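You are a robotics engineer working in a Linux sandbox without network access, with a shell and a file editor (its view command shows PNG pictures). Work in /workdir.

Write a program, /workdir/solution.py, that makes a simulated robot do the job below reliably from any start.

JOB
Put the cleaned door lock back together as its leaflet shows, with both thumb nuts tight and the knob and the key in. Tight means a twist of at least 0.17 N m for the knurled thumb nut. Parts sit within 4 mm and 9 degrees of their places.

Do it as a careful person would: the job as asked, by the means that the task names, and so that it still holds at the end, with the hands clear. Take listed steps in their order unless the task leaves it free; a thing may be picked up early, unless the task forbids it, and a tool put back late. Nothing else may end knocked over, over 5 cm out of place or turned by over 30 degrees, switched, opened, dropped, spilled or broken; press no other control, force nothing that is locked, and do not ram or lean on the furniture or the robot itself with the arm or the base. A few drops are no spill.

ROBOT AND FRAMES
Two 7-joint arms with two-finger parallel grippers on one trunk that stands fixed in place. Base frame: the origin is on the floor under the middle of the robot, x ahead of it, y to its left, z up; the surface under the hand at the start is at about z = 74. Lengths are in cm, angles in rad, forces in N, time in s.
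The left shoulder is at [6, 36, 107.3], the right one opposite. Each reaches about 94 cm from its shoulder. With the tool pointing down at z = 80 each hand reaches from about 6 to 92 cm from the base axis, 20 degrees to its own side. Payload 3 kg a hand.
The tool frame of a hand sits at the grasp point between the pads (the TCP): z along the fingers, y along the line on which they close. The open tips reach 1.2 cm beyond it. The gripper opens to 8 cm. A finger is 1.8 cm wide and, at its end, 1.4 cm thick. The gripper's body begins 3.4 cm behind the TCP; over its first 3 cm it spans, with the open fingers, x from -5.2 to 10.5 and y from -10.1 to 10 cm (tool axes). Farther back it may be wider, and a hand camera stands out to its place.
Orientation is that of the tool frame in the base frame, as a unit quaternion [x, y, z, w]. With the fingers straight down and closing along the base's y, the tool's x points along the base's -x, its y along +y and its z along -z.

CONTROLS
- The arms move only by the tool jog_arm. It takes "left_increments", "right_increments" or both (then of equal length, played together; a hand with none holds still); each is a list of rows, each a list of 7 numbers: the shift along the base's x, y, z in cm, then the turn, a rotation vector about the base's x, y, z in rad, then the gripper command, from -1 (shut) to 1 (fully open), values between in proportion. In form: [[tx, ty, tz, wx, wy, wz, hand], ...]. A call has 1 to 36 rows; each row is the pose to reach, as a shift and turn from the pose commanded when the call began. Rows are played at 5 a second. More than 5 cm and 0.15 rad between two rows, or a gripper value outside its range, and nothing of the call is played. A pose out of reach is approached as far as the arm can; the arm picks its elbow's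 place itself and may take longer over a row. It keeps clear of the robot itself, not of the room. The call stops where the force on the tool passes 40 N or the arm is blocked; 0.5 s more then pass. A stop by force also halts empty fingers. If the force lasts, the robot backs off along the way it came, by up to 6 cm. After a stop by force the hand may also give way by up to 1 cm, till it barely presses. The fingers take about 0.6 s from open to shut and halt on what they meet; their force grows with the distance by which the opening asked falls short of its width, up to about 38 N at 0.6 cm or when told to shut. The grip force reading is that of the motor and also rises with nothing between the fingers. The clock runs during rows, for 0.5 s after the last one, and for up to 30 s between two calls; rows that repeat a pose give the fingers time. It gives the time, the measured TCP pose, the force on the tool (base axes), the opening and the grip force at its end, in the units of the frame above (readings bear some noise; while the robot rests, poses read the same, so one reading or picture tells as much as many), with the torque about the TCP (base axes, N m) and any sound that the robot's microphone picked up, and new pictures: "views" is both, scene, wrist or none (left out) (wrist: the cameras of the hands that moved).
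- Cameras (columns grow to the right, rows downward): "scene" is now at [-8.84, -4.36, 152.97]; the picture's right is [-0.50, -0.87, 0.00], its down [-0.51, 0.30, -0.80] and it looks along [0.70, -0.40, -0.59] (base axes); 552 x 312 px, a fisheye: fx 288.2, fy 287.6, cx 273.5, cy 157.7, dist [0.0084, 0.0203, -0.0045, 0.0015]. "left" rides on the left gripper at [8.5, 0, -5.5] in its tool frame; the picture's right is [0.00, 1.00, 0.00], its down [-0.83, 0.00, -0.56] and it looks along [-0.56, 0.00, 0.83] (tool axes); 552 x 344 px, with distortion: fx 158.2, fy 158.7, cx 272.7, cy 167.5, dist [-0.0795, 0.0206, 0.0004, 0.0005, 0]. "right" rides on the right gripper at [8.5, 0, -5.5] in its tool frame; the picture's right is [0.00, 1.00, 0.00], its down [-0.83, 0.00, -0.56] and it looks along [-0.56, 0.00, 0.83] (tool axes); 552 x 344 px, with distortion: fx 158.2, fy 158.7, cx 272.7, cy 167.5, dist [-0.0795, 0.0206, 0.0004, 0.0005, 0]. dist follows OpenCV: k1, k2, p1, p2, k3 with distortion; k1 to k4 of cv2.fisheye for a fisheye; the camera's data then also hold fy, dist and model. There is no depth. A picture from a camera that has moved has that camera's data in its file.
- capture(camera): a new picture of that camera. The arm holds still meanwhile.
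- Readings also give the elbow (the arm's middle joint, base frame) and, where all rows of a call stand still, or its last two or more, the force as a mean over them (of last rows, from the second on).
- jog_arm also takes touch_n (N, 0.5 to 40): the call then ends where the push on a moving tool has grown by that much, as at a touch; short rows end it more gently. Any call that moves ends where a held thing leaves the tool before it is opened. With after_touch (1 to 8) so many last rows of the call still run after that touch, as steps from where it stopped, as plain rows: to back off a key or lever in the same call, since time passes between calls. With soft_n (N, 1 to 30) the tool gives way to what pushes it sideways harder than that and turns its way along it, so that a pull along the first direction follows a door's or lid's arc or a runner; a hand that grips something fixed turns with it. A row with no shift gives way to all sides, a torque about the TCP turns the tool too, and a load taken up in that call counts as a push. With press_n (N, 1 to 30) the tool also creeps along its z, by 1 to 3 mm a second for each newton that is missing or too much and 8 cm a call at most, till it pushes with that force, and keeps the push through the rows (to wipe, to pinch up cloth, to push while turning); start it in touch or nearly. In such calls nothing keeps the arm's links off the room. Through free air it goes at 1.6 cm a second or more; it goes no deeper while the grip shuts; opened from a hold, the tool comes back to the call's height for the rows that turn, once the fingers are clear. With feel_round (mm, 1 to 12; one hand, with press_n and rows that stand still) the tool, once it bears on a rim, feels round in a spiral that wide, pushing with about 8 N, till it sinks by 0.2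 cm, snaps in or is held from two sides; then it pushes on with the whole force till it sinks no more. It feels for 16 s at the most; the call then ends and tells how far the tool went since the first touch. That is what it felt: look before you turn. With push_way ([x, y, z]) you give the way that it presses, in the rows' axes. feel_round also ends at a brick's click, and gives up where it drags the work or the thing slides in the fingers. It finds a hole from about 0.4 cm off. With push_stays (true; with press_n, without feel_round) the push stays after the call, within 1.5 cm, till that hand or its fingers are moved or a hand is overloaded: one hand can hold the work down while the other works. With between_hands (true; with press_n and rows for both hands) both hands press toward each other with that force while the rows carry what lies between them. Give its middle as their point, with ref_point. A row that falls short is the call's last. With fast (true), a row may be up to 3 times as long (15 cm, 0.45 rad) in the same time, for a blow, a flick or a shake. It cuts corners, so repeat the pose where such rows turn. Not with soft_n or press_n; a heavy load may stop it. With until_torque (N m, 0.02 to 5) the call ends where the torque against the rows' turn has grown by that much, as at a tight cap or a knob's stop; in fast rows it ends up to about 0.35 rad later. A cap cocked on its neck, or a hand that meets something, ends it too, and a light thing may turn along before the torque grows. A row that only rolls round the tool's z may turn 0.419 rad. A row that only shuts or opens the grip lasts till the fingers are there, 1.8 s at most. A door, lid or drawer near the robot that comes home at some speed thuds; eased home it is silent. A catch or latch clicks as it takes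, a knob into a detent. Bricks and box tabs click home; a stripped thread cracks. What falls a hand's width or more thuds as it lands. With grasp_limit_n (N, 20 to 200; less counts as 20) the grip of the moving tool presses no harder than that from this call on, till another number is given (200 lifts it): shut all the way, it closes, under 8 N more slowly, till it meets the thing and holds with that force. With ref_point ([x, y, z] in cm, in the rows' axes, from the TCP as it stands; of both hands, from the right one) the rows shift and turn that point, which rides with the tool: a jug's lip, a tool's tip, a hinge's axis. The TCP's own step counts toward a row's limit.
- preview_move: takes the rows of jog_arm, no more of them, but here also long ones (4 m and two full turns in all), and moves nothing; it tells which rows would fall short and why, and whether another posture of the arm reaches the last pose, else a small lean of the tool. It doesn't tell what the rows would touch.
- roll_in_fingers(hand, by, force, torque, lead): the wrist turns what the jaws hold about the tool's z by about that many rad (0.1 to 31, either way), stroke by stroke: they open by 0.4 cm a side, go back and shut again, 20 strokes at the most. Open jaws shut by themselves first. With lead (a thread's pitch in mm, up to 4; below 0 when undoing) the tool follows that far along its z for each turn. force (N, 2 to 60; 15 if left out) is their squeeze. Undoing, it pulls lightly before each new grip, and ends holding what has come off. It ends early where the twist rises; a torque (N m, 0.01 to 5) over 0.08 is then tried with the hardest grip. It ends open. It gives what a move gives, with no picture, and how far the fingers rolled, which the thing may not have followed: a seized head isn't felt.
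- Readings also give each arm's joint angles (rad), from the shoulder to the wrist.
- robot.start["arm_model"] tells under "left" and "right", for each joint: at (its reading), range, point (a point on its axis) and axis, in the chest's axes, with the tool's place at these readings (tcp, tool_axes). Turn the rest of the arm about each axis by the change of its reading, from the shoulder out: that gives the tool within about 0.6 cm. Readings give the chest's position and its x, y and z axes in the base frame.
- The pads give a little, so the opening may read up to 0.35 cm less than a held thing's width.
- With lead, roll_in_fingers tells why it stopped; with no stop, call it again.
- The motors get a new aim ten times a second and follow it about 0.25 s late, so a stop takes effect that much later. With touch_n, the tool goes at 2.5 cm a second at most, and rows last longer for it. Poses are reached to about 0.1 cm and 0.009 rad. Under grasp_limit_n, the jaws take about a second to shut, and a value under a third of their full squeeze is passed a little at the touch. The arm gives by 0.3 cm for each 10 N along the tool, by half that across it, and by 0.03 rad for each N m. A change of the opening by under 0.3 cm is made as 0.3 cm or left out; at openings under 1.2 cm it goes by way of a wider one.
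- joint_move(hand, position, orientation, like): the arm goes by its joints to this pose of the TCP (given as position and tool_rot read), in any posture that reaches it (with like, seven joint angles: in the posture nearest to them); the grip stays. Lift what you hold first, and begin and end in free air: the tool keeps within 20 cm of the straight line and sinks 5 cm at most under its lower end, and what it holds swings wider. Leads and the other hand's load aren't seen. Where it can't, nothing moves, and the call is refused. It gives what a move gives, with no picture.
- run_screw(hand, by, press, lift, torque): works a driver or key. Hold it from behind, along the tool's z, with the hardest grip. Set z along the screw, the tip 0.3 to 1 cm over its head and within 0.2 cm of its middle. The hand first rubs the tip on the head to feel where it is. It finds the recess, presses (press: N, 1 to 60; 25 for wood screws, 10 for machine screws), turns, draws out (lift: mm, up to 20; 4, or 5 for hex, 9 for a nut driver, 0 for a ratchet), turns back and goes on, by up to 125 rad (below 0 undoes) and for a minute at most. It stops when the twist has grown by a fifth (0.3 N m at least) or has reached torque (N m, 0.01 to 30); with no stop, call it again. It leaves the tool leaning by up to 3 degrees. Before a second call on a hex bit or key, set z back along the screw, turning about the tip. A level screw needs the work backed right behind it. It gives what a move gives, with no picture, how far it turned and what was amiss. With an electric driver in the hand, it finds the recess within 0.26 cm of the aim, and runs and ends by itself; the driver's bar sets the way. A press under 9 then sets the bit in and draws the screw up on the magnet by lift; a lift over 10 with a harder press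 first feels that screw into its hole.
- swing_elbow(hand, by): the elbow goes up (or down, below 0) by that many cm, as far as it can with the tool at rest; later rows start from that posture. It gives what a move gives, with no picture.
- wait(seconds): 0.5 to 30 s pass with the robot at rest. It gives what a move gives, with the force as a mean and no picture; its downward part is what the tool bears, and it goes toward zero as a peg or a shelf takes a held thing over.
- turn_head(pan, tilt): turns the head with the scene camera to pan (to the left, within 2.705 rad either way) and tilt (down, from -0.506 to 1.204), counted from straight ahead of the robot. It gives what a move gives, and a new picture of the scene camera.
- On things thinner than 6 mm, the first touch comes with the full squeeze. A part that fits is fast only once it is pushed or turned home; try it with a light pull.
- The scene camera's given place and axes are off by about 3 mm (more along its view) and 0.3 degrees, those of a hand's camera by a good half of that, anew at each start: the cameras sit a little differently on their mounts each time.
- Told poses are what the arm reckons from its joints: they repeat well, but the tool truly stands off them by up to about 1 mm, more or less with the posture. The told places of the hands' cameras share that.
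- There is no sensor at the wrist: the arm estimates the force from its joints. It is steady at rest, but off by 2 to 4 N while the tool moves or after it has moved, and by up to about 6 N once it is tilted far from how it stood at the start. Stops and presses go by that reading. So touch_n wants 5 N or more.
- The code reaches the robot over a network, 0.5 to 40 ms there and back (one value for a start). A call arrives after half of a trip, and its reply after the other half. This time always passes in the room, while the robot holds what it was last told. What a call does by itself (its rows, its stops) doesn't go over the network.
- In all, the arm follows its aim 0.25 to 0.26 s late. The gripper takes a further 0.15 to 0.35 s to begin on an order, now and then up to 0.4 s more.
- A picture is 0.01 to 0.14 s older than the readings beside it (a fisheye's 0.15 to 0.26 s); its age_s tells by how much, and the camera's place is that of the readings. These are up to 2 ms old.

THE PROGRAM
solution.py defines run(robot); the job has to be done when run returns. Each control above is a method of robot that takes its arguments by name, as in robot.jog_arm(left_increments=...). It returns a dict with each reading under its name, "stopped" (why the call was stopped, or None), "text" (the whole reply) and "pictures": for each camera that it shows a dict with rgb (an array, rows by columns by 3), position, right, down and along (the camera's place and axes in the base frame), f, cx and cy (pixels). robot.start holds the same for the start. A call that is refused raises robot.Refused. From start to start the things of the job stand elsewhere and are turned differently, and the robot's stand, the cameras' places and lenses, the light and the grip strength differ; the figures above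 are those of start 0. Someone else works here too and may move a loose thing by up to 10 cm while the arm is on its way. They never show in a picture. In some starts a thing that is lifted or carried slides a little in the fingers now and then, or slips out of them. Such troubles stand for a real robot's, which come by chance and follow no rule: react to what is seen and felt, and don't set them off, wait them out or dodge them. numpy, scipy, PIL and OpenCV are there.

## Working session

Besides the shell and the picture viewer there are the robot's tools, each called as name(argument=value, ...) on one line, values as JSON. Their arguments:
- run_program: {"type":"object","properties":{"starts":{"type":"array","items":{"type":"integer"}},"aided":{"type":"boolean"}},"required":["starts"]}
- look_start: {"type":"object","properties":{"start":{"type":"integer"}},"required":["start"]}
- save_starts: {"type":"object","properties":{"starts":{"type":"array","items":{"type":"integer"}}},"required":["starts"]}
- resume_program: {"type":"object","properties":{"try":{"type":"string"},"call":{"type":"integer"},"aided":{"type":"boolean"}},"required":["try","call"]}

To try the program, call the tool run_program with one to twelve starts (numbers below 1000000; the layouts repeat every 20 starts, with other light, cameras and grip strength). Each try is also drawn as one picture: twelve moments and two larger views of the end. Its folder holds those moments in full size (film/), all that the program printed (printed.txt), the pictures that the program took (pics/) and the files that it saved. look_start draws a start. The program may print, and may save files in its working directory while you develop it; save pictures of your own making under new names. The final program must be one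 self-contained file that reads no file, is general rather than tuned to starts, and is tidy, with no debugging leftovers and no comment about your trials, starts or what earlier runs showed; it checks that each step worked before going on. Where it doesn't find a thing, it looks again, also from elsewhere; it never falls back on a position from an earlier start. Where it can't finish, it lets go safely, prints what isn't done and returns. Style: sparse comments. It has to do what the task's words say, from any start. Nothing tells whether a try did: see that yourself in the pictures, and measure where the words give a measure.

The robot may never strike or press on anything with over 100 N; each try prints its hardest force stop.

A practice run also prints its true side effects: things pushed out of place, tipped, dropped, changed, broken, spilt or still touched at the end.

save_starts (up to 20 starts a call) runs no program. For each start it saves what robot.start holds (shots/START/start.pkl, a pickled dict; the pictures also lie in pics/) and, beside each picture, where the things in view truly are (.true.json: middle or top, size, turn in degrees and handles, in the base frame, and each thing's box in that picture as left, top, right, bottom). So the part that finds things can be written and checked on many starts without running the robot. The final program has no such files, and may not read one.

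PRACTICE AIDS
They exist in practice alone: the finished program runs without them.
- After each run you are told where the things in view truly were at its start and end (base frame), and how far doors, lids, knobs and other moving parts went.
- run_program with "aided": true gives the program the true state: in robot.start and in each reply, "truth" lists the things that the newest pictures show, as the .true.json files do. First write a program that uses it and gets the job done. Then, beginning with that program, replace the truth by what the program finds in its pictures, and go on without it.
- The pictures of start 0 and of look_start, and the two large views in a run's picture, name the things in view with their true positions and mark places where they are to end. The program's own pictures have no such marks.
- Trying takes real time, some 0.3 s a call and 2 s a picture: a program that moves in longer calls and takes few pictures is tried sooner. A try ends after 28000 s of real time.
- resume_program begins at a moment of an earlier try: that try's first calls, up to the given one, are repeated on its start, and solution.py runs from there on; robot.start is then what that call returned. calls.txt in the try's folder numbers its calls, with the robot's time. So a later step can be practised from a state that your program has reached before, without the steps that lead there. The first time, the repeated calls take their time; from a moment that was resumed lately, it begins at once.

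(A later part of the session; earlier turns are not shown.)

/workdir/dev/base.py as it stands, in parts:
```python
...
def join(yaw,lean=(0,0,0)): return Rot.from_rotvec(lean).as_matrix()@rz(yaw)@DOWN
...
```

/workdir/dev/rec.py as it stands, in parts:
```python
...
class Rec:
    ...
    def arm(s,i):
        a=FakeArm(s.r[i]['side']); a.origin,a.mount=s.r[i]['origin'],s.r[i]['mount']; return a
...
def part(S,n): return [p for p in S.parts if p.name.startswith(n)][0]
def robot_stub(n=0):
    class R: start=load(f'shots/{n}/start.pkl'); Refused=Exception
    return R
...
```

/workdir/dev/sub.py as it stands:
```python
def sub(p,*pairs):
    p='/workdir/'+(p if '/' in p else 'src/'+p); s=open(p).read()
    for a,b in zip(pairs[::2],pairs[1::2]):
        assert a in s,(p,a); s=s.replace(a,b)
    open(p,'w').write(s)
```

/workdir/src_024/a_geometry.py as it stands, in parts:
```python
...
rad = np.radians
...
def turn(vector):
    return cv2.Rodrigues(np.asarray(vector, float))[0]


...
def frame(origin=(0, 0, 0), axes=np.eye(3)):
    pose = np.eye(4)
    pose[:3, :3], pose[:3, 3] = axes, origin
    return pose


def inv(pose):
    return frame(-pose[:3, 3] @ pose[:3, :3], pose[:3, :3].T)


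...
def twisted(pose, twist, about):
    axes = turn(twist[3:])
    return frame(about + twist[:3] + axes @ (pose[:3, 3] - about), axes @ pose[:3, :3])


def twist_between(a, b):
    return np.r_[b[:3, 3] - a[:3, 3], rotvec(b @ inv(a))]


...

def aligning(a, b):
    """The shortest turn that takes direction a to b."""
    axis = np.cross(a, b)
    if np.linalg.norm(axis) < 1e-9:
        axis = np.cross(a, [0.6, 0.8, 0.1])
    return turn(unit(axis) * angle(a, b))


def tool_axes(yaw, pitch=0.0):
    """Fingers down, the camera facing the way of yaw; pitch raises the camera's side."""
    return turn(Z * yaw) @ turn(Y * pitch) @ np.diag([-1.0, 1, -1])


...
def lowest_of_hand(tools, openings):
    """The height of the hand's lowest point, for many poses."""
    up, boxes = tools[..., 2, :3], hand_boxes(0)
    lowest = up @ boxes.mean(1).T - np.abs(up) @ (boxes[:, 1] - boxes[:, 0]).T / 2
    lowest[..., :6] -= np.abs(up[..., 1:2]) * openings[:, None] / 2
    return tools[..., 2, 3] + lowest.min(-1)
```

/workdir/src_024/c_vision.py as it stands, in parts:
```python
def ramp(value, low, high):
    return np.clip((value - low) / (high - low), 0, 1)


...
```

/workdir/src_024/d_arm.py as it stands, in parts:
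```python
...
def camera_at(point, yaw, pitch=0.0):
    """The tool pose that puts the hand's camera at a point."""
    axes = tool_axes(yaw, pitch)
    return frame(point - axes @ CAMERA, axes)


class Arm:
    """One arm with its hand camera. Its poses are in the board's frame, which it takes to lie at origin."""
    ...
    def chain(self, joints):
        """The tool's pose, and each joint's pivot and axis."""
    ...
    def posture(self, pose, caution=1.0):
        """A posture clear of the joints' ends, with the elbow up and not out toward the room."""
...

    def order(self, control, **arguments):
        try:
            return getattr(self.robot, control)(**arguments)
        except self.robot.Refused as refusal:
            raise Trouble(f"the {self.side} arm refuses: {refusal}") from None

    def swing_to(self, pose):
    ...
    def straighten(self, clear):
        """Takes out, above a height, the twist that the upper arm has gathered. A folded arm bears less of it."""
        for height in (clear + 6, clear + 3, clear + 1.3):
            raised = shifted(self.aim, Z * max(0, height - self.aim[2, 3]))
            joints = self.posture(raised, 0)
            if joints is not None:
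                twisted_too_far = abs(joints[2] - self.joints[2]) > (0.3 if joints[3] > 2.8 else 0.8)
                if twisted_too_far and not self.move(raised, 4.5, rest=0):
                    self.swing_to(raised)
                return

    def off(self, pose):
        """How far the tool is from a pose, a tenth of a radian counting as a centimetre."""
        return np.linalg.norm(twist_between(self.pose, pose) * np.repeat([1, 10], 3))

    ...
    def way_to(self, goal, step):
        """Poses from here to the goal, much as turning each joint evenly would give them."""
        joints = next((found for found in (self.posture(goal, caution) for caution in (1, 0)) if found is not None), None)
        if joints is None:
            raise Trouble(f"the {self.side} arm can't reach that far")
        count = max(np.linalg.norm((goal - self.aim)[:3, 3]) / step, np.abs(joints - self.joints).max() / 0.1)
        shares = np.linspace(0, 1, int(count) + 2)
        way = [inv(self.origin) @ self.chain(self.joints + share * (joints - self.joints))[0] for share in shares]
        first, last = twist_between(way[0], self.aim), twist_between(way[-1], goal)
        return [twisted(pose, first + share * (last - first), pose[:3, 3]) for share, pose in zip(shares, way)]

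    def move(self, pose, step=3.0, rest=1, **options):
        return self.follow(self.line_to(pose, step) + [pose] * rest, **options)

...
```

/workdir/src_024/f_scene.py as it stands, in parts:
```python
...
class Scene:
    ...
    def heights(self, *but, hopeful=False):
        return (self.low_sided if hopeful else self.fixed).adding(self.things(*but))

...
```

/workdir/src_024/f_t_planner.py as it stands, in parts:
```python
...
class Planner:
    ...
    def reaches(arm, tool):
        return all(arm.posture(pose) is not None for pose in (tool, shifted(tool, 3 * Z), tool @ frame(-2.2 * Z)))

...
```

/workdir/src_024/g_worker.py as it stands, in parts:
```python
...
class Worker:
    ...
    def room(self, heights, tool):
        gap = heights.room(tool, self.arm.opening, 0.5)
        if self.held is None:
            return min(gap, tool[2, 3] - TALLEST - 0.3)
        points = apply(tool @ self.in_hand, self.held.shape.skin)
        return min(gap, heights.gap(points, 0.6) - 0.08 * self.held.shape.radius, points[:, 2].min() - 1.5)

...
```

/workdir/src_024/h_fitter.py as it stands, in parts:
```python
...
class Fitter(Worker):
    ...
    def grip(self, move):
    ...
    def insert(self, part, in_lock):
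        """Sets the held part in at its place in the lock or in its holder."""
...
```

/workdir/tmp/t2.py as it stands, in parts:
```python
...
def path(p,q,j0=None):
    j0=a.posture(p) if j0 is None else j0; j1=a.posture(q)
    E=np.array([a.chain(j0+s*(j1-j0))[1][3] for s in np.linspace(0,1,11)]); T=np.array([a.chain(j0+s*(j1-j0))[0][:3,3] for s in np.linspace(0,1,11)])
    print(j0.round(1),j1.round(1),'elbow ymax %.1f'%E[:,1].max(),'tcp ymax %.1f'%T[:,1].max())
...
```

```bash
cd /workdir && cat src/f_t_planner.py src/g_worker.py
```

```text
@dataclass
class Move:
    """Take the part, which lies at pose, with this arm, grip and opening, and bring it to goal (None: into the lock)."""
    part: Part
    arm: Arm
    pose: np.ndarray
    grip: np.record
    opening: float
    cost: float
    goal: np.ndarray = None


class Planner:
    """Chooses the next move for a part: straight in, else to where it can be gripped better, else a part in its way."""

    TIGHTNESS = ((0, 0.9, 0.5), (0.5, 0.5, 0.3), (1.8, 0.25, 0.1))

    def __init__(self, scene, right, left):
        self.scene, self.right, self.left = scene, right, left
        self.rng, self.doubts = np.random.default_rng(0), {}

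    def distrust(self, move):
        """Makes moves like one that failed less welcome."""
        self.doubts.setdefault(move.part, []).append(move.pose @ move.grip.tool)

    @staticmethod
    def reaches(arm, tool):
        return all(arm.posture(pose) is not None for pose in (tool, shifted(tool, 3 * Z), tool @ frame(-2.2 * Z)))

    def picks(self, part, poses, grips, heights, arm):
        """The ways to take a part, which lies at any of the poses, the best first."""
        tools = (np.array(poses)[:, None] @ grips.tool).reshape(-1, 4, 4)
        lean = np.arccos(-np.clip(tools[:, 2, 2], -1, 1))
        costs = np.tile(grips.cost, len(poses)) + 2 * lean
        for failed in self.doubts.get(part, ()):
            costs += 2 * np.exp(-np.sum((tools - failed) ** 2, (1, 2)))
        index = np.flatnonzero(lean < rad(55))
        index, (extra, slack, margin) = np.tile(index, 3), np.repeat(self.TIGHTNESS, len(index), 0).T
        costs, openings = costs[index] + extra, np.clip(grips.width[index % len(grips)] + 2 * slack, 1.3, 8)
        order = np.argsort(costs, kind="stable")
        for some in np.split(order, range(200, len(order), 1000)):
            for back, wide in itertools.product((0, 1, 2.2), np.unique(margin)):
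                free = margin[some] != wide
                free[~free] = heights.fits(tools[index[some[~free]]] @ frame(-back * Z), openings[some[~free]], wide)
                some = some[free]
            for k in some:
                pose, grip = poses[index[k] // len(grips)], grips[index[k] % len(grips)]
                if part.allows(grip, openings[k]) and self.reaches(arm, tools[index[k]]):
                    yield Move(part, arm, pose, grip, openings[k], costs[k])

    def entries(self, part, place, heights, arm):
        """The grips with which the part can be set in at a place; those with room for the fingers, if there are any."""
        grips = part.grips[[heights.room(place @ grip.tool, 0, 0.2, fingers=False) > 0
                            and self.reaches(arm, place @ grip.tool) for grip in part.grips]]
        for margin, sunk in ((0.3, 0), (0.1, 0), (0, 0.25))[0 if len(part.grips) > 10 else 2:]:
            roomy = heights.fits(frame(sunk * Z) @ place @ grips.tool, np.maximum(1.5, grips.width + 0.5), margin)
            if roomy.any():
                return grips[roomy]
        return grips

    def set_downs(self, part, heights, away_from=()):
        """Upright poses on free spots of the board, the most open first."""
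        def distance(blocked):
            return cv2.distanceTransform(np.uint8(~blocked), cv2.DIST_L2, 5) * Heights.CELL

        grid = np.stack(np.meshgrid(np.arange(-24, 25, 3.0), np.arange(-17, 12, 3.0), [0]), -1).reshape(-1, 3)
        free, low = (distance(blocked)[Heights.cells(grid)] for blocked in (np.abs(heights.values) > 0.1, heights.values > 4))
        merit = np.minimum(free, 5) + 0.3 * np.minimum(low, 12) - 0.03 * np.linalg.norm(grid - part.centre, axis=1)
        for point in away_from:
            merit -= np.maximum(0, 14 - np.linalg.norm((grid - point)[:, :2], axis=1))
        poses = [frame(grid[i] - turn(Z * yaw) @ part.shape.centre * [1, 1, 0], turn(Z * yaw))
                 for i in np.argsort(-merit)[:10] for yaw in rad(self.rng.permutation(12) * 30)]
        footprints = [apply(pose, part.shape.skin) for pose in poses]
        return [pose for pose, points in zip(poses, footprints)
                if heights.at(points, 1.0).max() < 0.1 and heights.at(points).min() > -0.1]

    def overhangs(self, key, heights, count=100000):
        """Like set_downs, for a lying key whose bow is to jut over an edge, so that a leaning hand can take it."""
        resting = [(x, 0, z) for x in (-0.4, 0.4) for z in (0.2, 2.4, 4.4)] + [(-1, 0, 0.75)]
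        jutting = [(x, 0, z) for x in (-1.4, 0, 1.4) for z in (5.1, 6.6)]
        spots = self.rng.uniform(BOARD.low, BOARD.high, (count, 3)) * [1, 1, 0]
        turns = Rotation.from_rotvec(Z * self.rng.uniform(0, 2 * np.pi, (count, 1))).as_matrix()
        under = heights.at(spots[:, None] + apply(self.laid(key, HOME, np.pi), resting + jutting) @ turns.transpose(0, 2, 1))
        under, beyond = np.split(under, [len(resting)], 1)
        good = np.flatnonzero((np.ptp(under, axis=1) < 0.12) & (under[:, 0] - beyond.max(1) > 0.8))
        return [frame(spots[i] + Z * under[i, 0], turns[i]) for i in good[np.argsort(-under[good, 0].round())]]

    @staticmethod
    def laid(part, upright, tilt_left):
        """The part's pose over an upright one with so much of its present tilt left, just touching the ground."""
        righted = part.righted(part.pose)
        tilt = rotvec(aligning(Z, righted[:3, 2]))
        level = turn(-tilt) @ righted[:3, :3]
        axes = upright[:3, :3] @ level.T @ turn(unit(tilt) * min(tilt_left, np.linalg.norm(tilt))) @ level
        pose = frame(apply(upright, part.shape.centre) - axes @ part.shape.centre, axes) @ inv(righted) @ part.pose
        return shifted(pose, Z * (upright[2, 3] + 0.05 - apply(pose, part.shape.skin)[:, 2].min()))

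    def staging(self, part, heights, goals, arm):
        """A move that lays the part down at one of the goals: upright if it can, on its side if it is upside down."""
        tilt = angle(part.righted(part.pose)[:3, 2], Z)
        levels = [(0, 0), (rad(12), 0.5), (rad(24), 1.5), (rad(32), 3)] * (not part.tall)
        levels += [(rad(90), 3)] * bool(tilt > rad(120)) + [(tilt, 8)] * bool(tilt > rad(30))
        if not levels or not goals:
            return None
        grips = part.carrying(self.rng)
        tools = np.array([self.laid(part, HOME, tilt_left) for tilt_left, _ in levels])[:, None] @ grips.holding
        drops = np.maximum(0, 0.05 - lowest_of_hand(tools, grips.width + 1))
        extras = np.array(levels)[:, 1:] + 3 * drops + 99 * (drops > 0.4)
        grips.cost += extras.min(0)
        for move in itertools.islice(self.picks(part, [part.pose], grips[grips.cost < 99], heights, arm), 100):
            index = np.argmax(grips.cost == move.grip.cost)
            level = extras[:, index].argmin()
            for goal in goals:
                goal = shifted(self.laid(part, goal, levels[level][0]), Z * drops[level, index])
                tool = goal @ move.grip.holding
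                if heights.room(tool, move.grip.width + 1, 0.3) > -0.1 and self.reaches(arm, tool):
                    return replace(move, goal=goal)
        return None

    def putting_down(self, part, in_hand, arm):
        """Where a held part can be laid down as it is."""
        heights = self.scene.heights(part)
        for goal in self.set_downs(part, heights):
            goal = self.laid(part, goal, np.pi)
            if heights.room(goal @ inv(in_hand), arm.width + 1, 0.3) > -0.4 and self.reaches(arm, goal @ inv(in_hand)):
                return goal
        raise Trouble(f"there is no room to put the {part.name} down")

    def stowing(self, part, heights, arm):
        """A move that stands the key or the knob in its holder."""
        if not part.tall or part.on_stand(part.pose):
            return None
        grips = self.entries(part, part.stand, heights, arm)
        move = next(self.picks(part, [part.pose @ turned for turned in part.alike], grips, heights, arm), None)
        return move and replace(move, goal=part.stand)

    def fetching(self, part, ignored, hopeful):
        heights = self.scene.heights(part, *ignored, hopeful=hopeful)
        grips = self.entries(part, self.scene.place(part), heights, self.right)

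        def direct(pose, turns):
            return next(self.picks(part, [pose @ turned for turned in turns], grips, heights, self.right), None)

        move = direct(part.pose, part.alike)
        if not len(grips) or move and move.cost < 3 + 3 * part.tall:
            return move
        upright = [turned for turned in part.alike if turned[2, 2] > 0.999]

        def handy(goal):
            if part.tall and part.pose[2, 2] < -0.5:
                return True
            onward = direct(self.laid(part, goal, np.pi) if part.tall else goal, upright)
            return onward and onward.cost < (8.5 if part.shape is KEY else 6)

        @cache
        def goals():
            spots = self.overhangs(part, heights) if part.shape is KEY else self.set_downs(part, heights)
            return list(itertools.islice(filter(handy, spots[:300]), 30))

        for arm in (self.right, self.left):
            if not move or move.cost > 6:
                other = self.stowing(part, heights, arm) or self.staging(part, heights, goals(), arm)
                move = other if other and (not move or other.cost + 1 < move.cost) else move
        return move

    def clearing(self, other, part):
        heights = self.scene.heights(other)
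        goals = self.set_downs(other, heights, [part.centre, self.scene.place(part)[:3, 3]])
        moves = (self.stowing(other, heights, arm) or self.staging(other, heights, goals, arm) for arm in (self.right, self.left))
        return next(filter(None, moves), None)

    def next_move(self, part):
        near = [other for other in self.scene.loose if other is not part and other.pose is not None
                and min(np.linalg.norm(other.centre - at) for at in (part.centre, self.scene.place(part)[:3, 3]))
                < other.shape.radius + (12 if other.tall else 6)]
        for hopeful in (False, True):
            move = self.fetching(part, [], hopeful)
            if not move and near and self.fetching(part, near, hopeful):
                blocking = near
                for other in sorted(near, key=lambda other: (other.shape is not KEY, -np.linalg.norm(other.centre - part.centre))):
                    fewer = [one for one in blocking if one is not other]
                    blocking = fewer if fewer and self.fetching(part, fewer, hopeful) else blocking
                move = next(filter(None, (self.clearing(other, part) for other in blocking)), None)
            if move:
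                return move
        raise Trouble(f"there is no room to take the {part.name}")


# The ways to where the hands wait, in the base frame. The left one's keeps its elbow off the wall.
PARKING = {"left": [(48, 33, 112), (33, 34, 120)], "right": [(40, -52, 105)]}
TALLEST = 7.2


class Worker:
    """Moves one arm at a time about the scene, and looks with it, while the other waits aside."""

    def __init__(self, robot):
        self.scene, self.right, self.left = Scene(), Arm(robot, "right"), Arm(robot, "left")
        self.arm, self.held, self.in_hand, self.case_lost = self.right, None, None, False
        self.rows = itertools.cycle([(-19, -6, 7), (-22, -2, 12), (-14, -2, 10)])

    def begin(self):
        for arm in (self.left, self.right):
            self.rise(arm)
        self.park(self.left)
        for spot in ((-5, 0, 31), (-5, -14, 31), (-5, 14, 31), (5, 0, 28), (-14, 0, 28)):
            self.arm.swing_to(camera_at(np.array(spot), 0, rad(15)))
            view = self.arm.look()
            fits = [fit(CASE, guess, [view], LEVEL, reaches=(5, 4, 3, 2, 1.5)) for guess in case_guesses(view, 45, 8)]
            lock, support = max(fits, key=SCORE, default=(HOME, 0))
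            if support > 0.28:
                self.right.origin = self.left.origin = self.right.origin @ lock
                return self.calibrate()
        raise Trouble("the lock case is not to be seen")

    def rise(self, arm):
        arm.move(shifted(arm.aim, Z * max(0, 20 - arm.aim[2, 3])), step=4.5)

    def park(self, arm):
        self.rise(arm)
        for spot in PARKING[arm.side]:
            arm.swing_to(inv(arm.origin) @ frame(spot, tool_axes(0)))

    def use(self, arm):
        if arm is not self.arm:
            self.park(self.arm)
            self.arm = arm
            for spot in PARKING[arm.side][-2::-1]:
                arm.swing_to(inv(arm.origin) @ frame(spot, tool_axes(0)))
            arm.swing_to(camera_at(np.array([0, -6, 28]), rad(90)))
        if not arm.calibrated:
            self.calibrate()

    def calibrate(self):
        """Finds the camera's seat and the lock's place from views all round, and its height by a touch on the rim."""
        arm, lock, views = self.arm, self.scene.lock, []
        for bearing, yaw in ((-50, -45), (10, 20), (50, 90), (130, 90), (180, 180), (240, 225)):
            pose = lock @ camera_at(Z * 14.3 - turn(Z * rad(bearing)) @ X * 6.5, rad(yaw))
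            if arm.posture(pose) is not None and self.scene.heights().room(pose, 8, 0.8) > 0:
                self.travel(pose, 8)
                views.append(arm.look())
        if arm is self.right:
            calibrate(arm, views, lock, [])
            above = frame((0, CASE.low[1] + 0.2, RIM + 2.2), tool_axes(rad(90)))
            self.travel(above, 0)
            arm.move(shifted(above, -2 * Z), step=0.1, touch_n=5)
            arm.origin = shifted(arm.origin, Z * (arm.pose[2, 3] - RIM - TIPS - 0.03))
            self.left.origin = arm.origin
        if calibrate(arm, views, lock, self.scene.things()[1:]) < 0.3:
            raise Trouble("the case doesn't look as it should")
        arm.calibrated = True

    def room(self, heights, tool):
        gap = heights.room(tool, self.arm.opening, 0.5)
        if self.held is None:
            return min(gap, tool[2, 3] - TALLEST - 0.3)
        points = apply(tool @ self.in_hand, self.held.shape.skin)
        return min(gap, heights.gap(points, 0.6) - 0.08 * self.held.shape.radius, points[:, 2].min() - 1.5)

    def travel(self, goal, opening=None):
        """Goes up, across and down, clear of everything; an empty hand takes the new opening once it is up."""
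        arm, heights, step = self.arm, self.scene.heights(self.held), 4.5 if self.held is None else 2.5
        if self.held is None:
            arm.straighten(TALLEST)
        way = arm.way_to(goal, 0.8 * step)
        cruise = max(pose[2, 3] + 1.2 - self.room(heights, pose) for pose in way)
        way = [shifted(pose, Z * max(0, cruise - pose[2, 3])) for pose in way]
        stop = arm.move(way[0], step, rest=0) if way[0][2, 3] > arm.aim[2, 3] + 0.5 else None
        arm.opening = arm.opening if opening is None else opening
        way = [arm.aim] + way[1:] + [way[-1]]
        stop = stop or arm.follow([pose for a, b in zip(way, way[1:]) for pose in arm.line_to(b, step, a)])
        if not stop and way[-1][2, 3] > goal[2, 3] + 0.01:
            stop = arm.move(goal, 0.5, touch_n=8) if goal[2, 3] < TALLEST else arm.move(goal, step)
        if stop:
            raise Trouble(f"the {arm.side} arm was stopped on its way: {stop}")

    def viewpoint(self, centre, whole, taken):
        """A pose from which to see the centre and, if may be, the whole round it, not at the bearings taken; and its bearing."""
        def off(a, b):
            return abs((a - b + np.pi) % (2 * np.pi) - np.pi)

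        def cost(option):
            bearing, yaw, radius = option
            crowding = sum(max(0, rad(80) - off(bearing, other)) for other in taken)
            cut_off = max(0, ((centre - whole) @ turn(Z * yaw)[:, 0]).max() - radius * np.cos(bearing - yaw) - 2.8)
            return 4 * crowding + 0.6 * cut_off + off(yaw, facing) - 0.1 * off(bearing, yaw) + 0.4 * abs(radius - 8.5)

        heights, facing = self.scene.heights(), np.arctan2(*-self.arm.aim[1::-1, 0])
        options = [(yaw + aside, yaw, radius) for yaw in rad(np.arange(0, 360, 30))
                   for aside in rad([-80, -55, -30, 0, 30, 55, 80]) for radius in (8.5, 5, 12)]
        for bearing, yaw, radius in sorted(options, key=cost):
            pose = camera_at(centre * [1, 1, 0] + Z * 14.5 - turn(Z * bearing) @ X * radius, yaw)
            if heights.room(pose, 8, 0.6) > 0 and self.arm.posture(pose) is not None:
                return pose, bearing
        raise Trouble("there is nowhere to look from")

    def look_round(self, centre, whole, taken):
        views = []
        for _ in range(3):
            pose, bearing = self.viewpoint(centre, whole, taken)
            self.travel(pose, 8)
            views.append(self.arm.look())
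            taken.append(bearing)
        return views

    def survey(self, sought=None):
        """Looks the whole table over, each time from other spots, and finds the case and the loose parts anew."""
        self.use(self.right)
        scene, views = self.scene, []
        for y, way in zip(next(self.rows), (1, -1, 1)):
            if y > 0:
                scene.map_surroundings(views)
            for x in (-22 * way, 0, 22 * way):
                for back, yaw in itertools.product((0, 4, 8), (90, 120, 60, 150, 30)):
                    pose = camera_at(np.array([x - np.sign(x) * back, y, 22]), rad(yaw), rad(10))
                    if scene.heights().room(pose, 8, 0.8) > 0.5 and self.arm.posture(pose) is not None:
                        self.travel(pose, 8)
                        views.append(self.arm.look())
                        break
        scene.map_surroundings(views)
        central = sorted(views, key=lambda view: np.linalg.norm(view.eye - scene.lock[:3, 3]))[:3]
        self.case_lost = False
        scene.follow_lock(central)
        scene.survey(views, [part for part in scene.loose if not part.sure or scene.gone(part, views)], sought)

    def find(self, part):
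        """Makes sure from near by how a loose part lies, and that nothing round it has been moved."""
        self.use(self.right)
        scene = self.scene
        if part.pose is None:
            self.survey()
        for attempt in range(6):
            spot, whole, taken = part.centre, apply(part.pose, part.shape.corners), []
            views = self.look_round(spot, whole, taken)
            pose, merit = scene.inspect(part, views)
            if merit < part.least + 0.05 and (part.astray or merit > 0.35):
                views += self.look_round(spot, whole, taken)
                pose, merit = max((scene.inspect(part, views, astray) for astray in (False, True)), key=SCORE)
            if merit < part.least - 0.08 * part.astray:
                part.not_at = part.not_at[-2:] + [spot]
                self.survey(part)
                if attempt == (1 if part.astray else 3):
                    part.pose, part.astray = scene.lock @ frame(Z * RIM / 2 - part.shape.centre), True
                continue
            part.pose, part.merit = pose, merit
            part.sure = np.linalg.norm((part.centre - spot)[:2]) < 3
            if attempt == 0 and any(other.merit > other.least and scene.gone(other, views) for other in scene.loose):
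                self.survey(part)
            if part.sure:
                part.not_at = []
                return
        raise Trouble(f"the {part.name} is not to be found")
```

```bash
cd /workdir && cat dev/sub.py dev/rec.py dev/p_debug.py dev/hooks.py dev/t_ph2.py dev/tplan.py
```

```text
def sub(p,*pairs):
    p='/workdir/'+(p if '/' in p else 'src/'+p); s=open(p).read()
    for a,b in zip(pairs[::2],pairs[1::2]):
        assert a in s,(p,a); s=s.replace(a,b)
    open(p,'w').write(s)
import sys,time; sys.path.insert(0,'dev')
from lib import *
class Rec:
    def __init__(s,name):
        s.dir=sorted(glob.glob(f'runs/*{name}*'))[-1]; s.d=load(s.dir+'/rec.pkl'); s.r=s.d['views']
    def arm(s,i):
        a=FakeArm(s.r[i]['side']); a.origin,a.mount=s.r[i]['origin'],s.r[i]['mount']; return a
    def view(s,i,arm=None):
        r=s.r[i]; pic=dict(r['pic']); pic['rgb']=cv2.imdecode(pic['rgb'],1)
        v=view_of(dict(r,pic=pic),arm or s.arm(i)); v.rec=r; return v
    def views(s,ii,at=None):
        a=s.arm(ii[-1] if at is None else at); return [s.view(i,a) for i in ii]
    def scene(s,i):
        S=Scene()
        for p,(pose,f) in zip(S.parts,s.r[i]['parts']): p.pose,p.fitted=pose,f
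        if 'lock' in s.r[i]: S.lock=s.r[i]['lock']
        S.mark_surroundings(np.unpackbits(s.d['around'])[:np.prod(Heights.SIZE)].reshape(Heights.SIZE)>0)
        return S
    def find(s,tag): return [i for i,r in enumerate(s.r) if tag in r['tag']]
def part(S,n): return [p for p in S.parts if p.name.startswith(n)][0]
def robot_stub(n=0):
    class R: start=load(f'shots/{n}/start.pkl'); Refused=Exception
    return R
def bright(im): return (255*(im/255.)**.75).astype(np.uint8)
# dev wrapper: logs steps, keeps all views
import pickle,time,traceback,sys
np.set_printoptions(precision=2,suppress=True,linewidth=200)
_CAP=5700; import os; _LOG=open('log.txt','w'); _REC=[]; _T0=time.time(); _ST={'real':{},'fits':[],'n':0,'tag':'','truth':{},'t':0,'F':None}
def log(*a): print(f"[{_ST['n']} {_ST['t']:.0f}s]",*a,file=_LOG,flush=True)
def _show(pose): return f"{pose[:3,3]} yaw {np.degrees(np.arctan2(pose[1,0],pose[0,0])):.1f} tilt {np.degrees(angle(pose[:3,2],Z)):.1f}"
def _tw(t): return f"{t[:3]} {np.degrees(t[3:]).round(1)}"
_NAMES={'brass latch bolt':'latch','brass follower':'follower','coil spring':'spring','blued dead bolt':'dead bolt','brass lever':'brass lever','copper lever':'copper lever','black lock cover':'cover','brass door knob':'knob','old door key':'key','knurled thumb nut':'nut'}
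def _true(part,near=None):
    F=_ST['F']; c=[t for t in _ST['truth'].get('last',[]) if _NAMES.get(t['name'],'?') in part.name and 'size' in t]
    if not c: return 'no truth'
    near=part.centre if near is None else near
    t=min(c,key=lambda t:np.linalg.norm(apply(inv(F.right.origin),t['centre'])-near))
    return f"true-est {apply(inv(F.right.origin),t['centre'])-near} yaw {(t.get('yaw',0)+270)%360-180:.0f} tilt {t.get('tilt',0)}"
class _Robot:
    def __init__(s,r): s._r=r; s.start=r.start; s.Refused=r.Refused
    def __getattr__(s,k):
        f=getattr(s._r,k)
        def call(**kw):
            assert time.time()-_T0<_CAP,'time cap'
            _ST['n']+=1; t0=time.time(); o=f(**kw); _ST['real'][k]=_ST['real'].get(k,0)+time.time()-t0; _ST['t']=o.get('time_s',_ST['t'])
            _ST['grip']=o.get('right_grasp_force',_ST.get('grip'))
            if o.get('truth'): _ST['truth']['last']=o['truth']
            if o.get('stopped') and not ('changed by as much' in o['stopped'] and _ST['tag'].endswith('/step')) or k=='roll_in_fingers' or 'out of reach' in o['text'] or 'sound' in o['text'].lower() or 'feel_round' in kw: log('   !',k,' '.join(l for l in o['text'].split('\n') if not l.startswith(('left_','right_','time_s','chest','head','right joints','left joints'))).split('; the commanded pose')[0].replace('the force on the tool changed by as much as was asked','TOUCH')[:420])
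            return o
        return call
def _safe(f,*a,**k):
    try: return f(*a,**k)
    except Trouble: raise
    except Exception as e: log('HOOK',repr(e)); return None
def _wrap(cls,name,after=None,before=None):
    f=getattr(cls,name)
    def g(s,*a,**k):
        old=_ST['tag']; _ST['tag']=old+'/'+name; b=_safe(before,s,*a,**k) if before else None; t=time.process_time()
        try: r=f(s,*a,**k)
        except Trouble as e: log(name,'TROUBLE',e); raise
        finally: _ST['tag']=old
        m=_safe(after,s,r,b,*a,**k)
        if m is not None: log(name,m,f'({time.process_time()-t:.0f}s)' if time.process_time()-t>6 else '')
        return r
    setattr(cls,name,g)
_look=Arm.look
def _l(s):
    v=_look(s); F=_ST['F']
    _REC.append(dict(n=_ST['n'],tag=_ST['tag'],side=s.side,pose=s.told,w=s.width,origin=s.origin,mount=s.mount,joints=s.joints,truth=_ST['truth'].get('last'),
        pic=dict(rgb=cv2.imencode('.png',v.rgb)[1],dist=v.lens,f=v.focal[0],fy=v.focal[1],cx=v.middle[0],cy=v.middle[1],position=v.told[:3,3],right=v.told[:3,0],down=v.told[:3,1],along=v.told[:3,2]),
        parts=[(p.pose,p.fitted) for p in F.scene.parts],lock=F.scene.lock,gripped=F.gripped,held=F.held and F.held.name,in_hand=F.in_hand))
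    v.index=len(_REC)-1; return v
Arm.look=_l
_init=Worker.__init__
def _i(s,r): _init(s,r); _ST['F']=s
Worker.__init__=_i
HOOKS
_run=run
def run(robot):
    log(os.getcwd())
    try: _run(_Robot(robot))
    except Exception: log(traceback.format_exc()); print(traceback.format_exc()[-600:])
    log('END real %.0f cpu %.0f'%(time.time()-_T0,time.process_time()),{k:round(v) for k,v in _ST['real'].items()}); pickle.dump(dict(views=_REC,around=np.packbits(_ST['F'].scene.around)),open('rec.pkl','wb'))
def _c(v): return '['+' '.join(('%.2f'%x).replace('-0.00','0').replace('0.00','0').replace('0.','.',int(abs(x)<1)) for x in v)+']'
def _t(t): return _c(t[:3])+'('+' '.join('%.0f'%x for x in np.degrees(t[3:])).replace('-0','0')+')'
_fit=fit
def fit(*a,**k):
    r=_fit(*a,**k); _ST['fits']=_ST['fits'][-40:]+[r]; return r
def _clear(*a): _ST['fits']=[]
_wrap(Worker,'calibrate',lambda s,r,b:f"{s.arm.side} origin {_show(s.arm.origin)} mount {_t(twist_between(HOME,s.arm.mount))}")
_wrap(Worker,'survey',lambda s,r,b,*a:' '.join(f"{p.name[:3]}:{p.merit:.2f}@{p.centre[0]:.0f},{p.centre[1]:.0f}" for p in s.scene.loose))
_wrap(Scene,'inspect',lambda s,r,b,p,v,a=False:f"v{v[0].index} {p.name} {'ASTRAY ' if a else ''}{r[1]:.2f} {_show(r[0])} {_true(p,apply(r[0],p.shape.centre))}")
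_gone=Scene.gone
def _g(s,p,v):
    r=_gone(s,p,v)
    if r: log('GONE',p.name,_true(p))
    return r
Scene.gone=_g
_wrap(Arm,'swing_to',lambda s,r,b,p:f"q3 {b:.1f}->{s.joints[2]:.1f}" if abs(b-s.joints[2])>.7 else None,lambda s,p:s.joints[2])
_wrap(Planner,'next_move',lambda s,r,b,p:f"{r.arm.side} {r.part.name} cost {r.cost:.1f} open {r.opening:.1f} lean {np.degrees(angle((r.pose@r.grip.tool)[:3,2],-Z)):.0f} -> {'lock' if r.goal is None else _show(r.goal)}")
_wrap(Fitter,'grip',lambda s,r,b,m:f"{m.part.name} v{len(_REC)-1} {_ST['fits'][-1][1]:.2f} w {s.arm.width:.2f}/{m.grip.width} F {_ST['grip']} hold {_c((s.in_hand@m.grip.holding)[:3,3])}")
def _inh(s,p,q): return _t(np.r_[apply(p,s.held.shape.centre)-apply(q,s.held.shape.centre),rotvec(p@inv(q))])
def _hf(s): return _ST['fits'][-(11 if s.held.shape is COVER else 7):]
_wrap(Fitter,'lift',lambda s,r,b,p:None)
_wrap(Fitter,'check_hold',lambda s,r,b,over_lock=0:f"v{r.index} {max(f[1] for f in _hf(s)[:-6]):.2f}/{max(f[1] for f in _hf(s)[-6:]):.2f} {_inh(s,s.in_hand,b)}{' SLID' if s.gripped is not b else ''}",lambda s,**k:_clear() or s.gripped)
_wrap(Fitter,'check_case',lambda s,r,b,v:f"{len(_ST['fits'])}:{_ST['fits'][-1][1]:.2f} {_t(twist_between(b,s.scene.lock))}",lambda s,v:_clear() or s.scene.lock)
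_wrap(Fitter,'step',lambda s,r,b,t,st,f=7:f"{'touch' if r else 'down'} {(s.arm.pose-t)[2,3]:.2f} F {_c(s.arm.force)}" if st<.2 else None)
def _yaw(p): return np.degrees(np.arctan2(*-p[1::-1,0]))
_wrap(Fitter,'insert',lambda s,r,b,p,i:f"{p.name} short {(s.arm.pose@s.in_hand-(s.scene.place(p) if i else p.stand))[2,3]:.2f} camera yaw {_yaw(s.arm.pose)+180:.0f}")
_wrap(Fitter,'tighten',lambda s,r,b,p:None if r else f"FAILED z {s.arm.pose[2,3]-b:.2f}",lambda s,p:s.arm.pose[2,3])
_mv=Arm.move
def _m(s,*a,**k):
    r=_mv(s,*a,**k); _ST.setdefault('tq',[]).append((s.torque[2],s.force[2],s.pose[2,3])); return r
Arm.move=_m
def _nutyaw(p):
    F=_ST['F']; T=[t for t in _ST['truth'].get('last',[]) if 'size' in t]; n=[t for t in T if 'nut' in t['name']]; c=[t for t in T if t['name'].endswith('cover')]
    if not n or not c or p.shape is not NUT: return ''
    n=min(n,key=lambda t:np.linalg.norm(apply(inv(F.right.origin),t['centre'])-F.scene.place(p)[:3,3])); return f"nutyaw {(n['yaw']-c[0]['yaw'])%360:.0f}"
_wrap(Fitter,'bear_down',lambda s,r,b,p:f"{r} rolled {p.rolled:.1f} fit {_ST['fits'][-1][1]:.2f} off {_c((_ST['fits'][-1][0]-b)[:2,3])} z {_ST['tq'][-3][2]:.2f} F {_ST['tq'][-3][1]:.0f} {_ST['tq'][-2][1]:.0f} Tz {_ST['tq'][-2][0]:.2f} {_nutyaw(p)}",lambda s,p:s.arm.pose)
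for _n in ('feel_in','turn_in','rock'): _wrap(Fitter,_n,lambda s,r,b,*a:f"{r} {_t(twist_between(b,s.arm.pose))} F {_c(s.arm.force)}",lambda s,*a:s.arm.pose)
def _off(s,o,pose): P=s.place(o); pose=o.nearest(pose,P); return _t(np.r_[apply(pose,o.shape.centre)-apply(P,o.shape.centre),rotvec(pose@inv(P))])
def _seat(s,r,b,p,v):
    f=_ST['fits']; m=f"{p.name[:3]} {'ok' if r[2] else 'BAD'} {f[0][1]:.2f}/{max(f[1][1],f[2][1]):.2f}{_off(s,p,r[0])}"
    _ST.setdefault('seat',[]).append(m)
_wrap(Scene,'seating',_seat,_clear)
_wrap(Scene,'follow_lock',lambda s,r,b,*a:_ST.update(ls=max(f[1] for f in _ST['fits'][-5:])))
def _caseyaw():
    c=[t for t in _ST['truth'].get('last',[]) if 'case' in t['name'] and 'size' in t]
    if not c: return ''
    F=_ST['F']; return f"case te {_c((apply(inv(F.right.origin),c[0]['centre'])-F.scene.lock[:3,3])[:2])} {c[0]['yaw']+90:.0f}"
_wrap(Fitter,'verify',lambda s,r,b,p:f"v{len(_REC)-3} {_ST['seat'][-1]} {_true(p)} lock {_ST['ls']:.2f} {_t(twist_between(HOME,s.scene.lock))} {_caseyaw()} {_nutyaw(p)}\n      others "+' '.join(_ST['seat'][:-1]),lambda s,p:_ST.update(seat=[]))
_wrap(Fitter,'recover',lambda s,r,b:'')
from rec import *
for run,i in (('023_start69',82),('023_start62',109),('015_start48',132),('015_start48',52),('015_start41',38),('015_start57',179),('015_start51',136)):
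    R=Rec(run); S=R.scene(i+3); V=R.views([i,i+1,i+2]); L=S.lock
    for off in ((2,1,10),(-1,-4,-25)):
        S.move_lock(L@frame((off[0],off[1],0),turn(Z*rad(off[2])))); t=time.time(); r=S.follow_lock(V); print(run,i,r,show(inv(L)@S.lock),round(time.time()-t,1))
from rec import *
def scene(n):
    poses,around,origin=load(f'tmp/scene{n}.pkl'); S=Scene(); S.mark_surroundings(around)
    for p,q in zip(S.parts,poses): p.pose=q
    R=robot_stub(n%20); A,L=Arm(R,'right'),Arm(R,'left'); A.origin=L.origin=origin
    return S,Planner(S,A,L)
def lean(t): return np.degrees(np.arccos(-np.clip(t[2,2],-1,1)))
if __name__=='__main__':
  for n in map(int,sys.argv[1:]):
    S,P=scene(n); t0=time.time(); out=[]
    for p in S.parts:
        for k in range(5):
            try: m=P.next_move(p)
            except Trouble as e: out.append(f'**{p.name} FAIL {p.centre.round(0)}'); m=None; break
            tight='' if m.opening>min(7.99,m.grip.width+1.7) else '~' if m.opening>m.grip.width+.9 else '~~'
            l=lean(m.pose@m.grip.tool); x=f"{tight}{f'L{l:.0f}' if l>3 else ''}{f':{m.cost:.1f}' if m.cost>.1 else ''}"
            if m.goal is None: out.append(p.name[:3]+x); break
            g=m.part.righted(m.goal); tl=np.degrees(angle(g[:3,2],Z))
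            out.append(f"[{m.arm.side[0]} {m.part.name[:3]}{x}>{apply(g,m.part.shape.centre)[:2].round(0)}{f't{tl:.0f}' if tl>1 else ''}]")
            m.part.pose=g if tl>30 else frame(g[:3,3]*[1,1,m.part.shape is KNOB],aligning(g[:3,2],Z)@g[:3,:3])
        else: out.append('**LOOP')
        p.pose,p.fitted=p.place,True
    print(n,' '.join(out),'%.0fs'%(time.time()-t0),flush=True)
```

```bash
cd /workdir && cat > tmp/e1.py <<'EOF'
import sys; sys.path.insert(0,'dev')
from sub import sub
sub('d_arm.py',
'''    def order(self, control''',
'''    def strain(self, tools):
        """How near the wrist would come to the ends of its turn, from 0 to 1, for many poses."""
        tools = self.origin @ tools
        to = tools[..., :3, 3] - self.pivots[0]
        wrist = (np.arctan2(to[..., 1], to[..., 0]) + np.arctan2(tools[..., 0, 1], tools[..., 1, 1])) * self.axes[0, 2]
        return ramp(wrapped(wrist - self.limits[6].mean()), np.pi - 1.3, np.pi)

    def sweep(self, joints, count):
        """The tool's poses while each joint turns evenly to a new posture."""
        return np.array([inv(self.origin) @ self.chain(between)[0] for between in np.linspace(self.joints, joints, count)])

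    def order(self, control''',
'''                if twisted_too_far and not self.move(raised, 4.5, rest=0):
                    self.swing_to(raised)
''',
'''                if twisted_too_far and not self.move(raised, 4.5, rest=0):
                    if lowest_of_hand(self.sweep(joints, 20), np.full(20, self.width)).min() > clear - 1.2:
                        self.swing_to(raised)
''',
'''        shares = np.linspace(0, 1, int(count) + 2)
        way = [inv(self.origin) @ self.chain(self.joints + share * (joints - self.joints))[0] for share in shares]
        first, last = twist_between(way[0], self.aim), twist_between(way[-1], goal)
        return [twisted(pose, first + share * (last - first), pose[:3, 3]) for share, pose in zip(shares, way)]
''',
'''        way = self.sweep(joints, int(count) + 2)
        errors = np.linspace(twist_between(way[0], self.aim), twist_between(way[-1], goal), len(way))
        return [twisted(pose, error, pose[:3, 3]) for error, pose in zip(errors, way)]
''')
sub('a_geometry.py',
'''def aligning(a, b):''',
'''def wrapped(turned):
    return np.abs((turned + np.pi) % (2 * np.pi) - np.pi)


def aligning(a, b):''')
sub('g_worker.py',
'''        def off(a, b):
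            return abs((a - b + np.pi) % (2 * np.pi) - np.pi)

        def cost(option):
            bearing, yaw, radius = option
            crowding = sum(max(0, rad(80) - off(bearing, other)) for other in taken)
''',
'''        def pose_at(bearing, yaw, radius):
            return camera_at(centre * [1, 1, 0] + Z * 14.5 - turn(Z * bearing) @ X * radius, yaw)

        def cost(option):
            bearing, yaw, radius = option
            crowding = sum(max(0, rad(80) - wrapped(bearing - other)) for other in taken)
''',
'''            return 4 * crowding + 0.6 * cut_off + off(yaw, facing) - 0.1 * off(bearing, yaw) + 0.4 * abs(radius - 8.5)
''',
'''            effort = wrapped(yaw - facing) + 1.5 * self.arm.strain(pose_at(*option))
            return 4 * crowding + 0.6 * cut_off + effort - 0.1 * wrapped(bearing - yaw) + 0.4 * abs(radius - 8.5)
''',
'''        for bearing, yaw, radius in sorted(options, key=cost):
            pose = camera_at(centre * [1, 1, 0] + Z * 14.5 - turn(Z * bearing) @ X * radius, yaw)
            if heights.room(pose, 8, 0.6) > 0 and self.arm.posture(pose) is not None:
                return pose, bearing
''',
'''        for option in sorted(options, key=cost):
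            pose = pose_at(*option)
            if heights.room(pose, 8, 0.6) > 0 and self.arm.posture(pose) is not None:
                return pose, option[0]
''')
sub('f_t_planner.py',
'''        costs = np.tile(grips.cost, len(poses)) + 2 * lean
''','''        costs = np.tile(grips.cost, len(poses)) + 2 * lean + arm.strain(tools)
''',
'''                            and self.reaches(arm, place @ grip.tool) for grip in part.grips]]
''','''                            and self.reaches(arm, place @ grip.tool) for grip in part.grips]]
        grips.cost += 1.5 * arm.strain(place @ grips.tool)
''')
EOF
python tmp/e1.py && python dev/build.py debug && cat dev/lib.py | head -30 && cat > dev/t_strain.py <<'EOF'
from rec import *
R=robot_stub(0)
for side in ('right','left'):
    A=Arm(R,side); A.origin=frame((48,-6.5,74.9),turn(-Z*np.pi/2)); print(side,A.limits[6],A.axes[0])
    for at in ((0,0,8),(20,-10,8),(-20,8,8)):
        out=[]
        for yaw in range(0,360,30):
            p=frame(at,tool_axes(rad(yaw))); j=A.posture(p)
            out.append(f"{yaw}:{A.strain(p):.1f}"+('/-' if j is None else f"/{j[6]:.1f},{j[2]:.1f}"))
        print(at,' '.join(out))
EOF
python dev/t_strain.py
```

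```text
2013 lines
import glob,os
_d=os.path.dirname(os.path.abspath(__file__))
for _f in sorted(glob.glob(_d+'/../src/*.py')): exec(compile(open(_f).read(),_f,'exec'))
import pickle
def load(f): return pickle.load(open(f,'rb'))
def save(f,im): cv2.imwrite(f,np.ascontiguousarray(im[...,::-1]) if im.ndim==3 else im)
def up(im,k): return cv2.resize(im,None,fx=k,fy=k,interpolation=cv2.INTER_CUBIC)
def sheet(ims,per):
    h=max(i.shape[0] for i in ims); w=max(i.shape[1] for i in ims)
    ims=[np.pad(i,((0,h-i.shape[0]),(0,w-i.shape[1]),(0,0))) for i in ims]; ims+=[ims[0]*0]*(-len(ims)%per)
    return np.vstack([np.hstack(ims[i:i+per]) for i in range(0,len(ims),per)])
np.set_printoptions(precision=3,suppress=True,linewidth=160)
class FakeArm:
    def __init__(s,side='right'): s.mount=np.eye(4); s.side=side; s.origin=np.eye(4)
def view_of(rec,arm):
    arm.told=rec['pose'] if 'pose' in rec else frame(rec['p'],rec['R']); arm.width=rec['w']
    v=View(rec['pic'],arm); v.truth=rec.get('truth'); return v
def overlay(v,items,half=(45,35),k=4,others=(),at=None):
    """items: [(shape,pose)]"""
    m=np.round(v.project(apply(items[0][1],items[0][0].centre) if at is None else at)); m=np.clip(m,0,[551,343])
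    im=up(cv2.getRectSubPix(v.rgb,(2*half[0],2*half[1]),(m[0]+.5,m[1]+.5)),k); im=(255*(im/255.)**.75).astype(np.uint8)
    for (shape,pose),c in zip(items,[(255,0,0),(0,255,255),(255,0,255),(0,255,0)]*5):
        pts,_=v.outline(shape,pose,[o for o in list(others)+list(items) if o[1] is not pose])
        for p in v.project(apply(pose,pts))[::2]:
            cv2.circle(im,tuple(np.int32(((p-m-.5+np.array(half))*k-.5+k/2-k/2)*16)),9,c,-1,cv2.LINE_AA,4)
    return im
def show(pose):
    z=pose[:3,2]; return f"{pose[:3,3]} yaw {np.degrees(np.arctan2(pose[1,0],pose[0,0])):.1f} tilt {np.degrees(angle(z,Z)):.1f}"
def bright(im): return (255*(im/255.)**.75).astype(np.uint8)
right [-3.648  2.077] [0. 0. 1.]
(0, 0, 8) 0:0.9/1.6,-0.9 30:0.5/1.7,0.0 60:0.1/1.1,0.0 90:0.0/0.6,0.0 120:0.0/0.1,0.0 150:0.0/-0.4,0.0 180:0.0/-1.0,0.0 210:0.0/-1.5,0.0 240:0.0/-2.0,0.0 270:0.0/-2.5,0.0 300:0.3/-3.1,0.0 330:0.7/-3.2,0.6
(20, -10, 8) 0:0.6/1.8,0.6 30:0.2/1.3,0.0 60:0.0/0.8,0.0 90:0.0/0.3,0.0 120:0.0/-0.2,0.0 150:0.0/-0.8,0.0 180:0.0/-1.3,0.0 210:0.0/-1.8,0.0 240:0.0/-2.3,0.0 270:0.2/-2.9,0.0 300:0.6/-3.4,0.0 330:1.0/-
(-20, 8, 8) 0:1.0/- 30:0.6/1.7,-0.3 60:0.2/1.3,0.0 90:0.0/0.8,0.0 120:0.0/0.3,0.0 150:0.0/-0.3,0.0 180:0.0/-0.8,0.0 210:0.0/-1.3,0.0 240:0.0/-1.8,0.0 270:0.0/-2.4,0.0 300:0.2/-2.9,0.0 330:0.6/-3.2,0.3
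left [-3.648  2.077] [ 0.  0. -1.]
(0, 0, 8) 0:0.0/-0.8,0.0 30:0.0/-0.3,0.0 60:0.0/0.3,0.0 90:0.0/0.8,0.0 120:0.2/1.3,0.0 150:0.6/1.7,-0.3 180:1.0/-3.4,0.9 210:0.6/-3.2,0.3 240:0.2/-2.9,0.0 270:0.0/-2.4,0.0 300:0.0/-1.8,0.0 330:0.0/-1.3,0.0
(20, -10, 8) 0:0.0/-0.5,0.0 30:0.0/0.1,0.0 60:0.0/0.6,0.0 90:0.0/1.1,0.0 120:0.4/1.6,0.0 150:0.8/1.8,-0.6 180:0.8/-3.3,0.6 210:0.4/-3.1,0.0 240:0.0/-2.6,0.0 270:0.0/-2.0,0.0 300:0.0/-1.5,0.0 330:0.0/-1.0,0.0
(-20, 8, 8) 0:0.0/-1.1,0.0 30:0.0/-0.6,0.0 60:0.0/-0.1,0.0 90:0.0/0.4,0.0 120:0.0/0.9,0.0 150:0.3/1.5,0.0 180:0.7/1.8,-0.3 210:0.9/- 240:0.5/-3.2,0.0 270:0.1/-2.7,0.0 300:0.0/-2.2,0.0 330:0.0/-1.7,0.0
```

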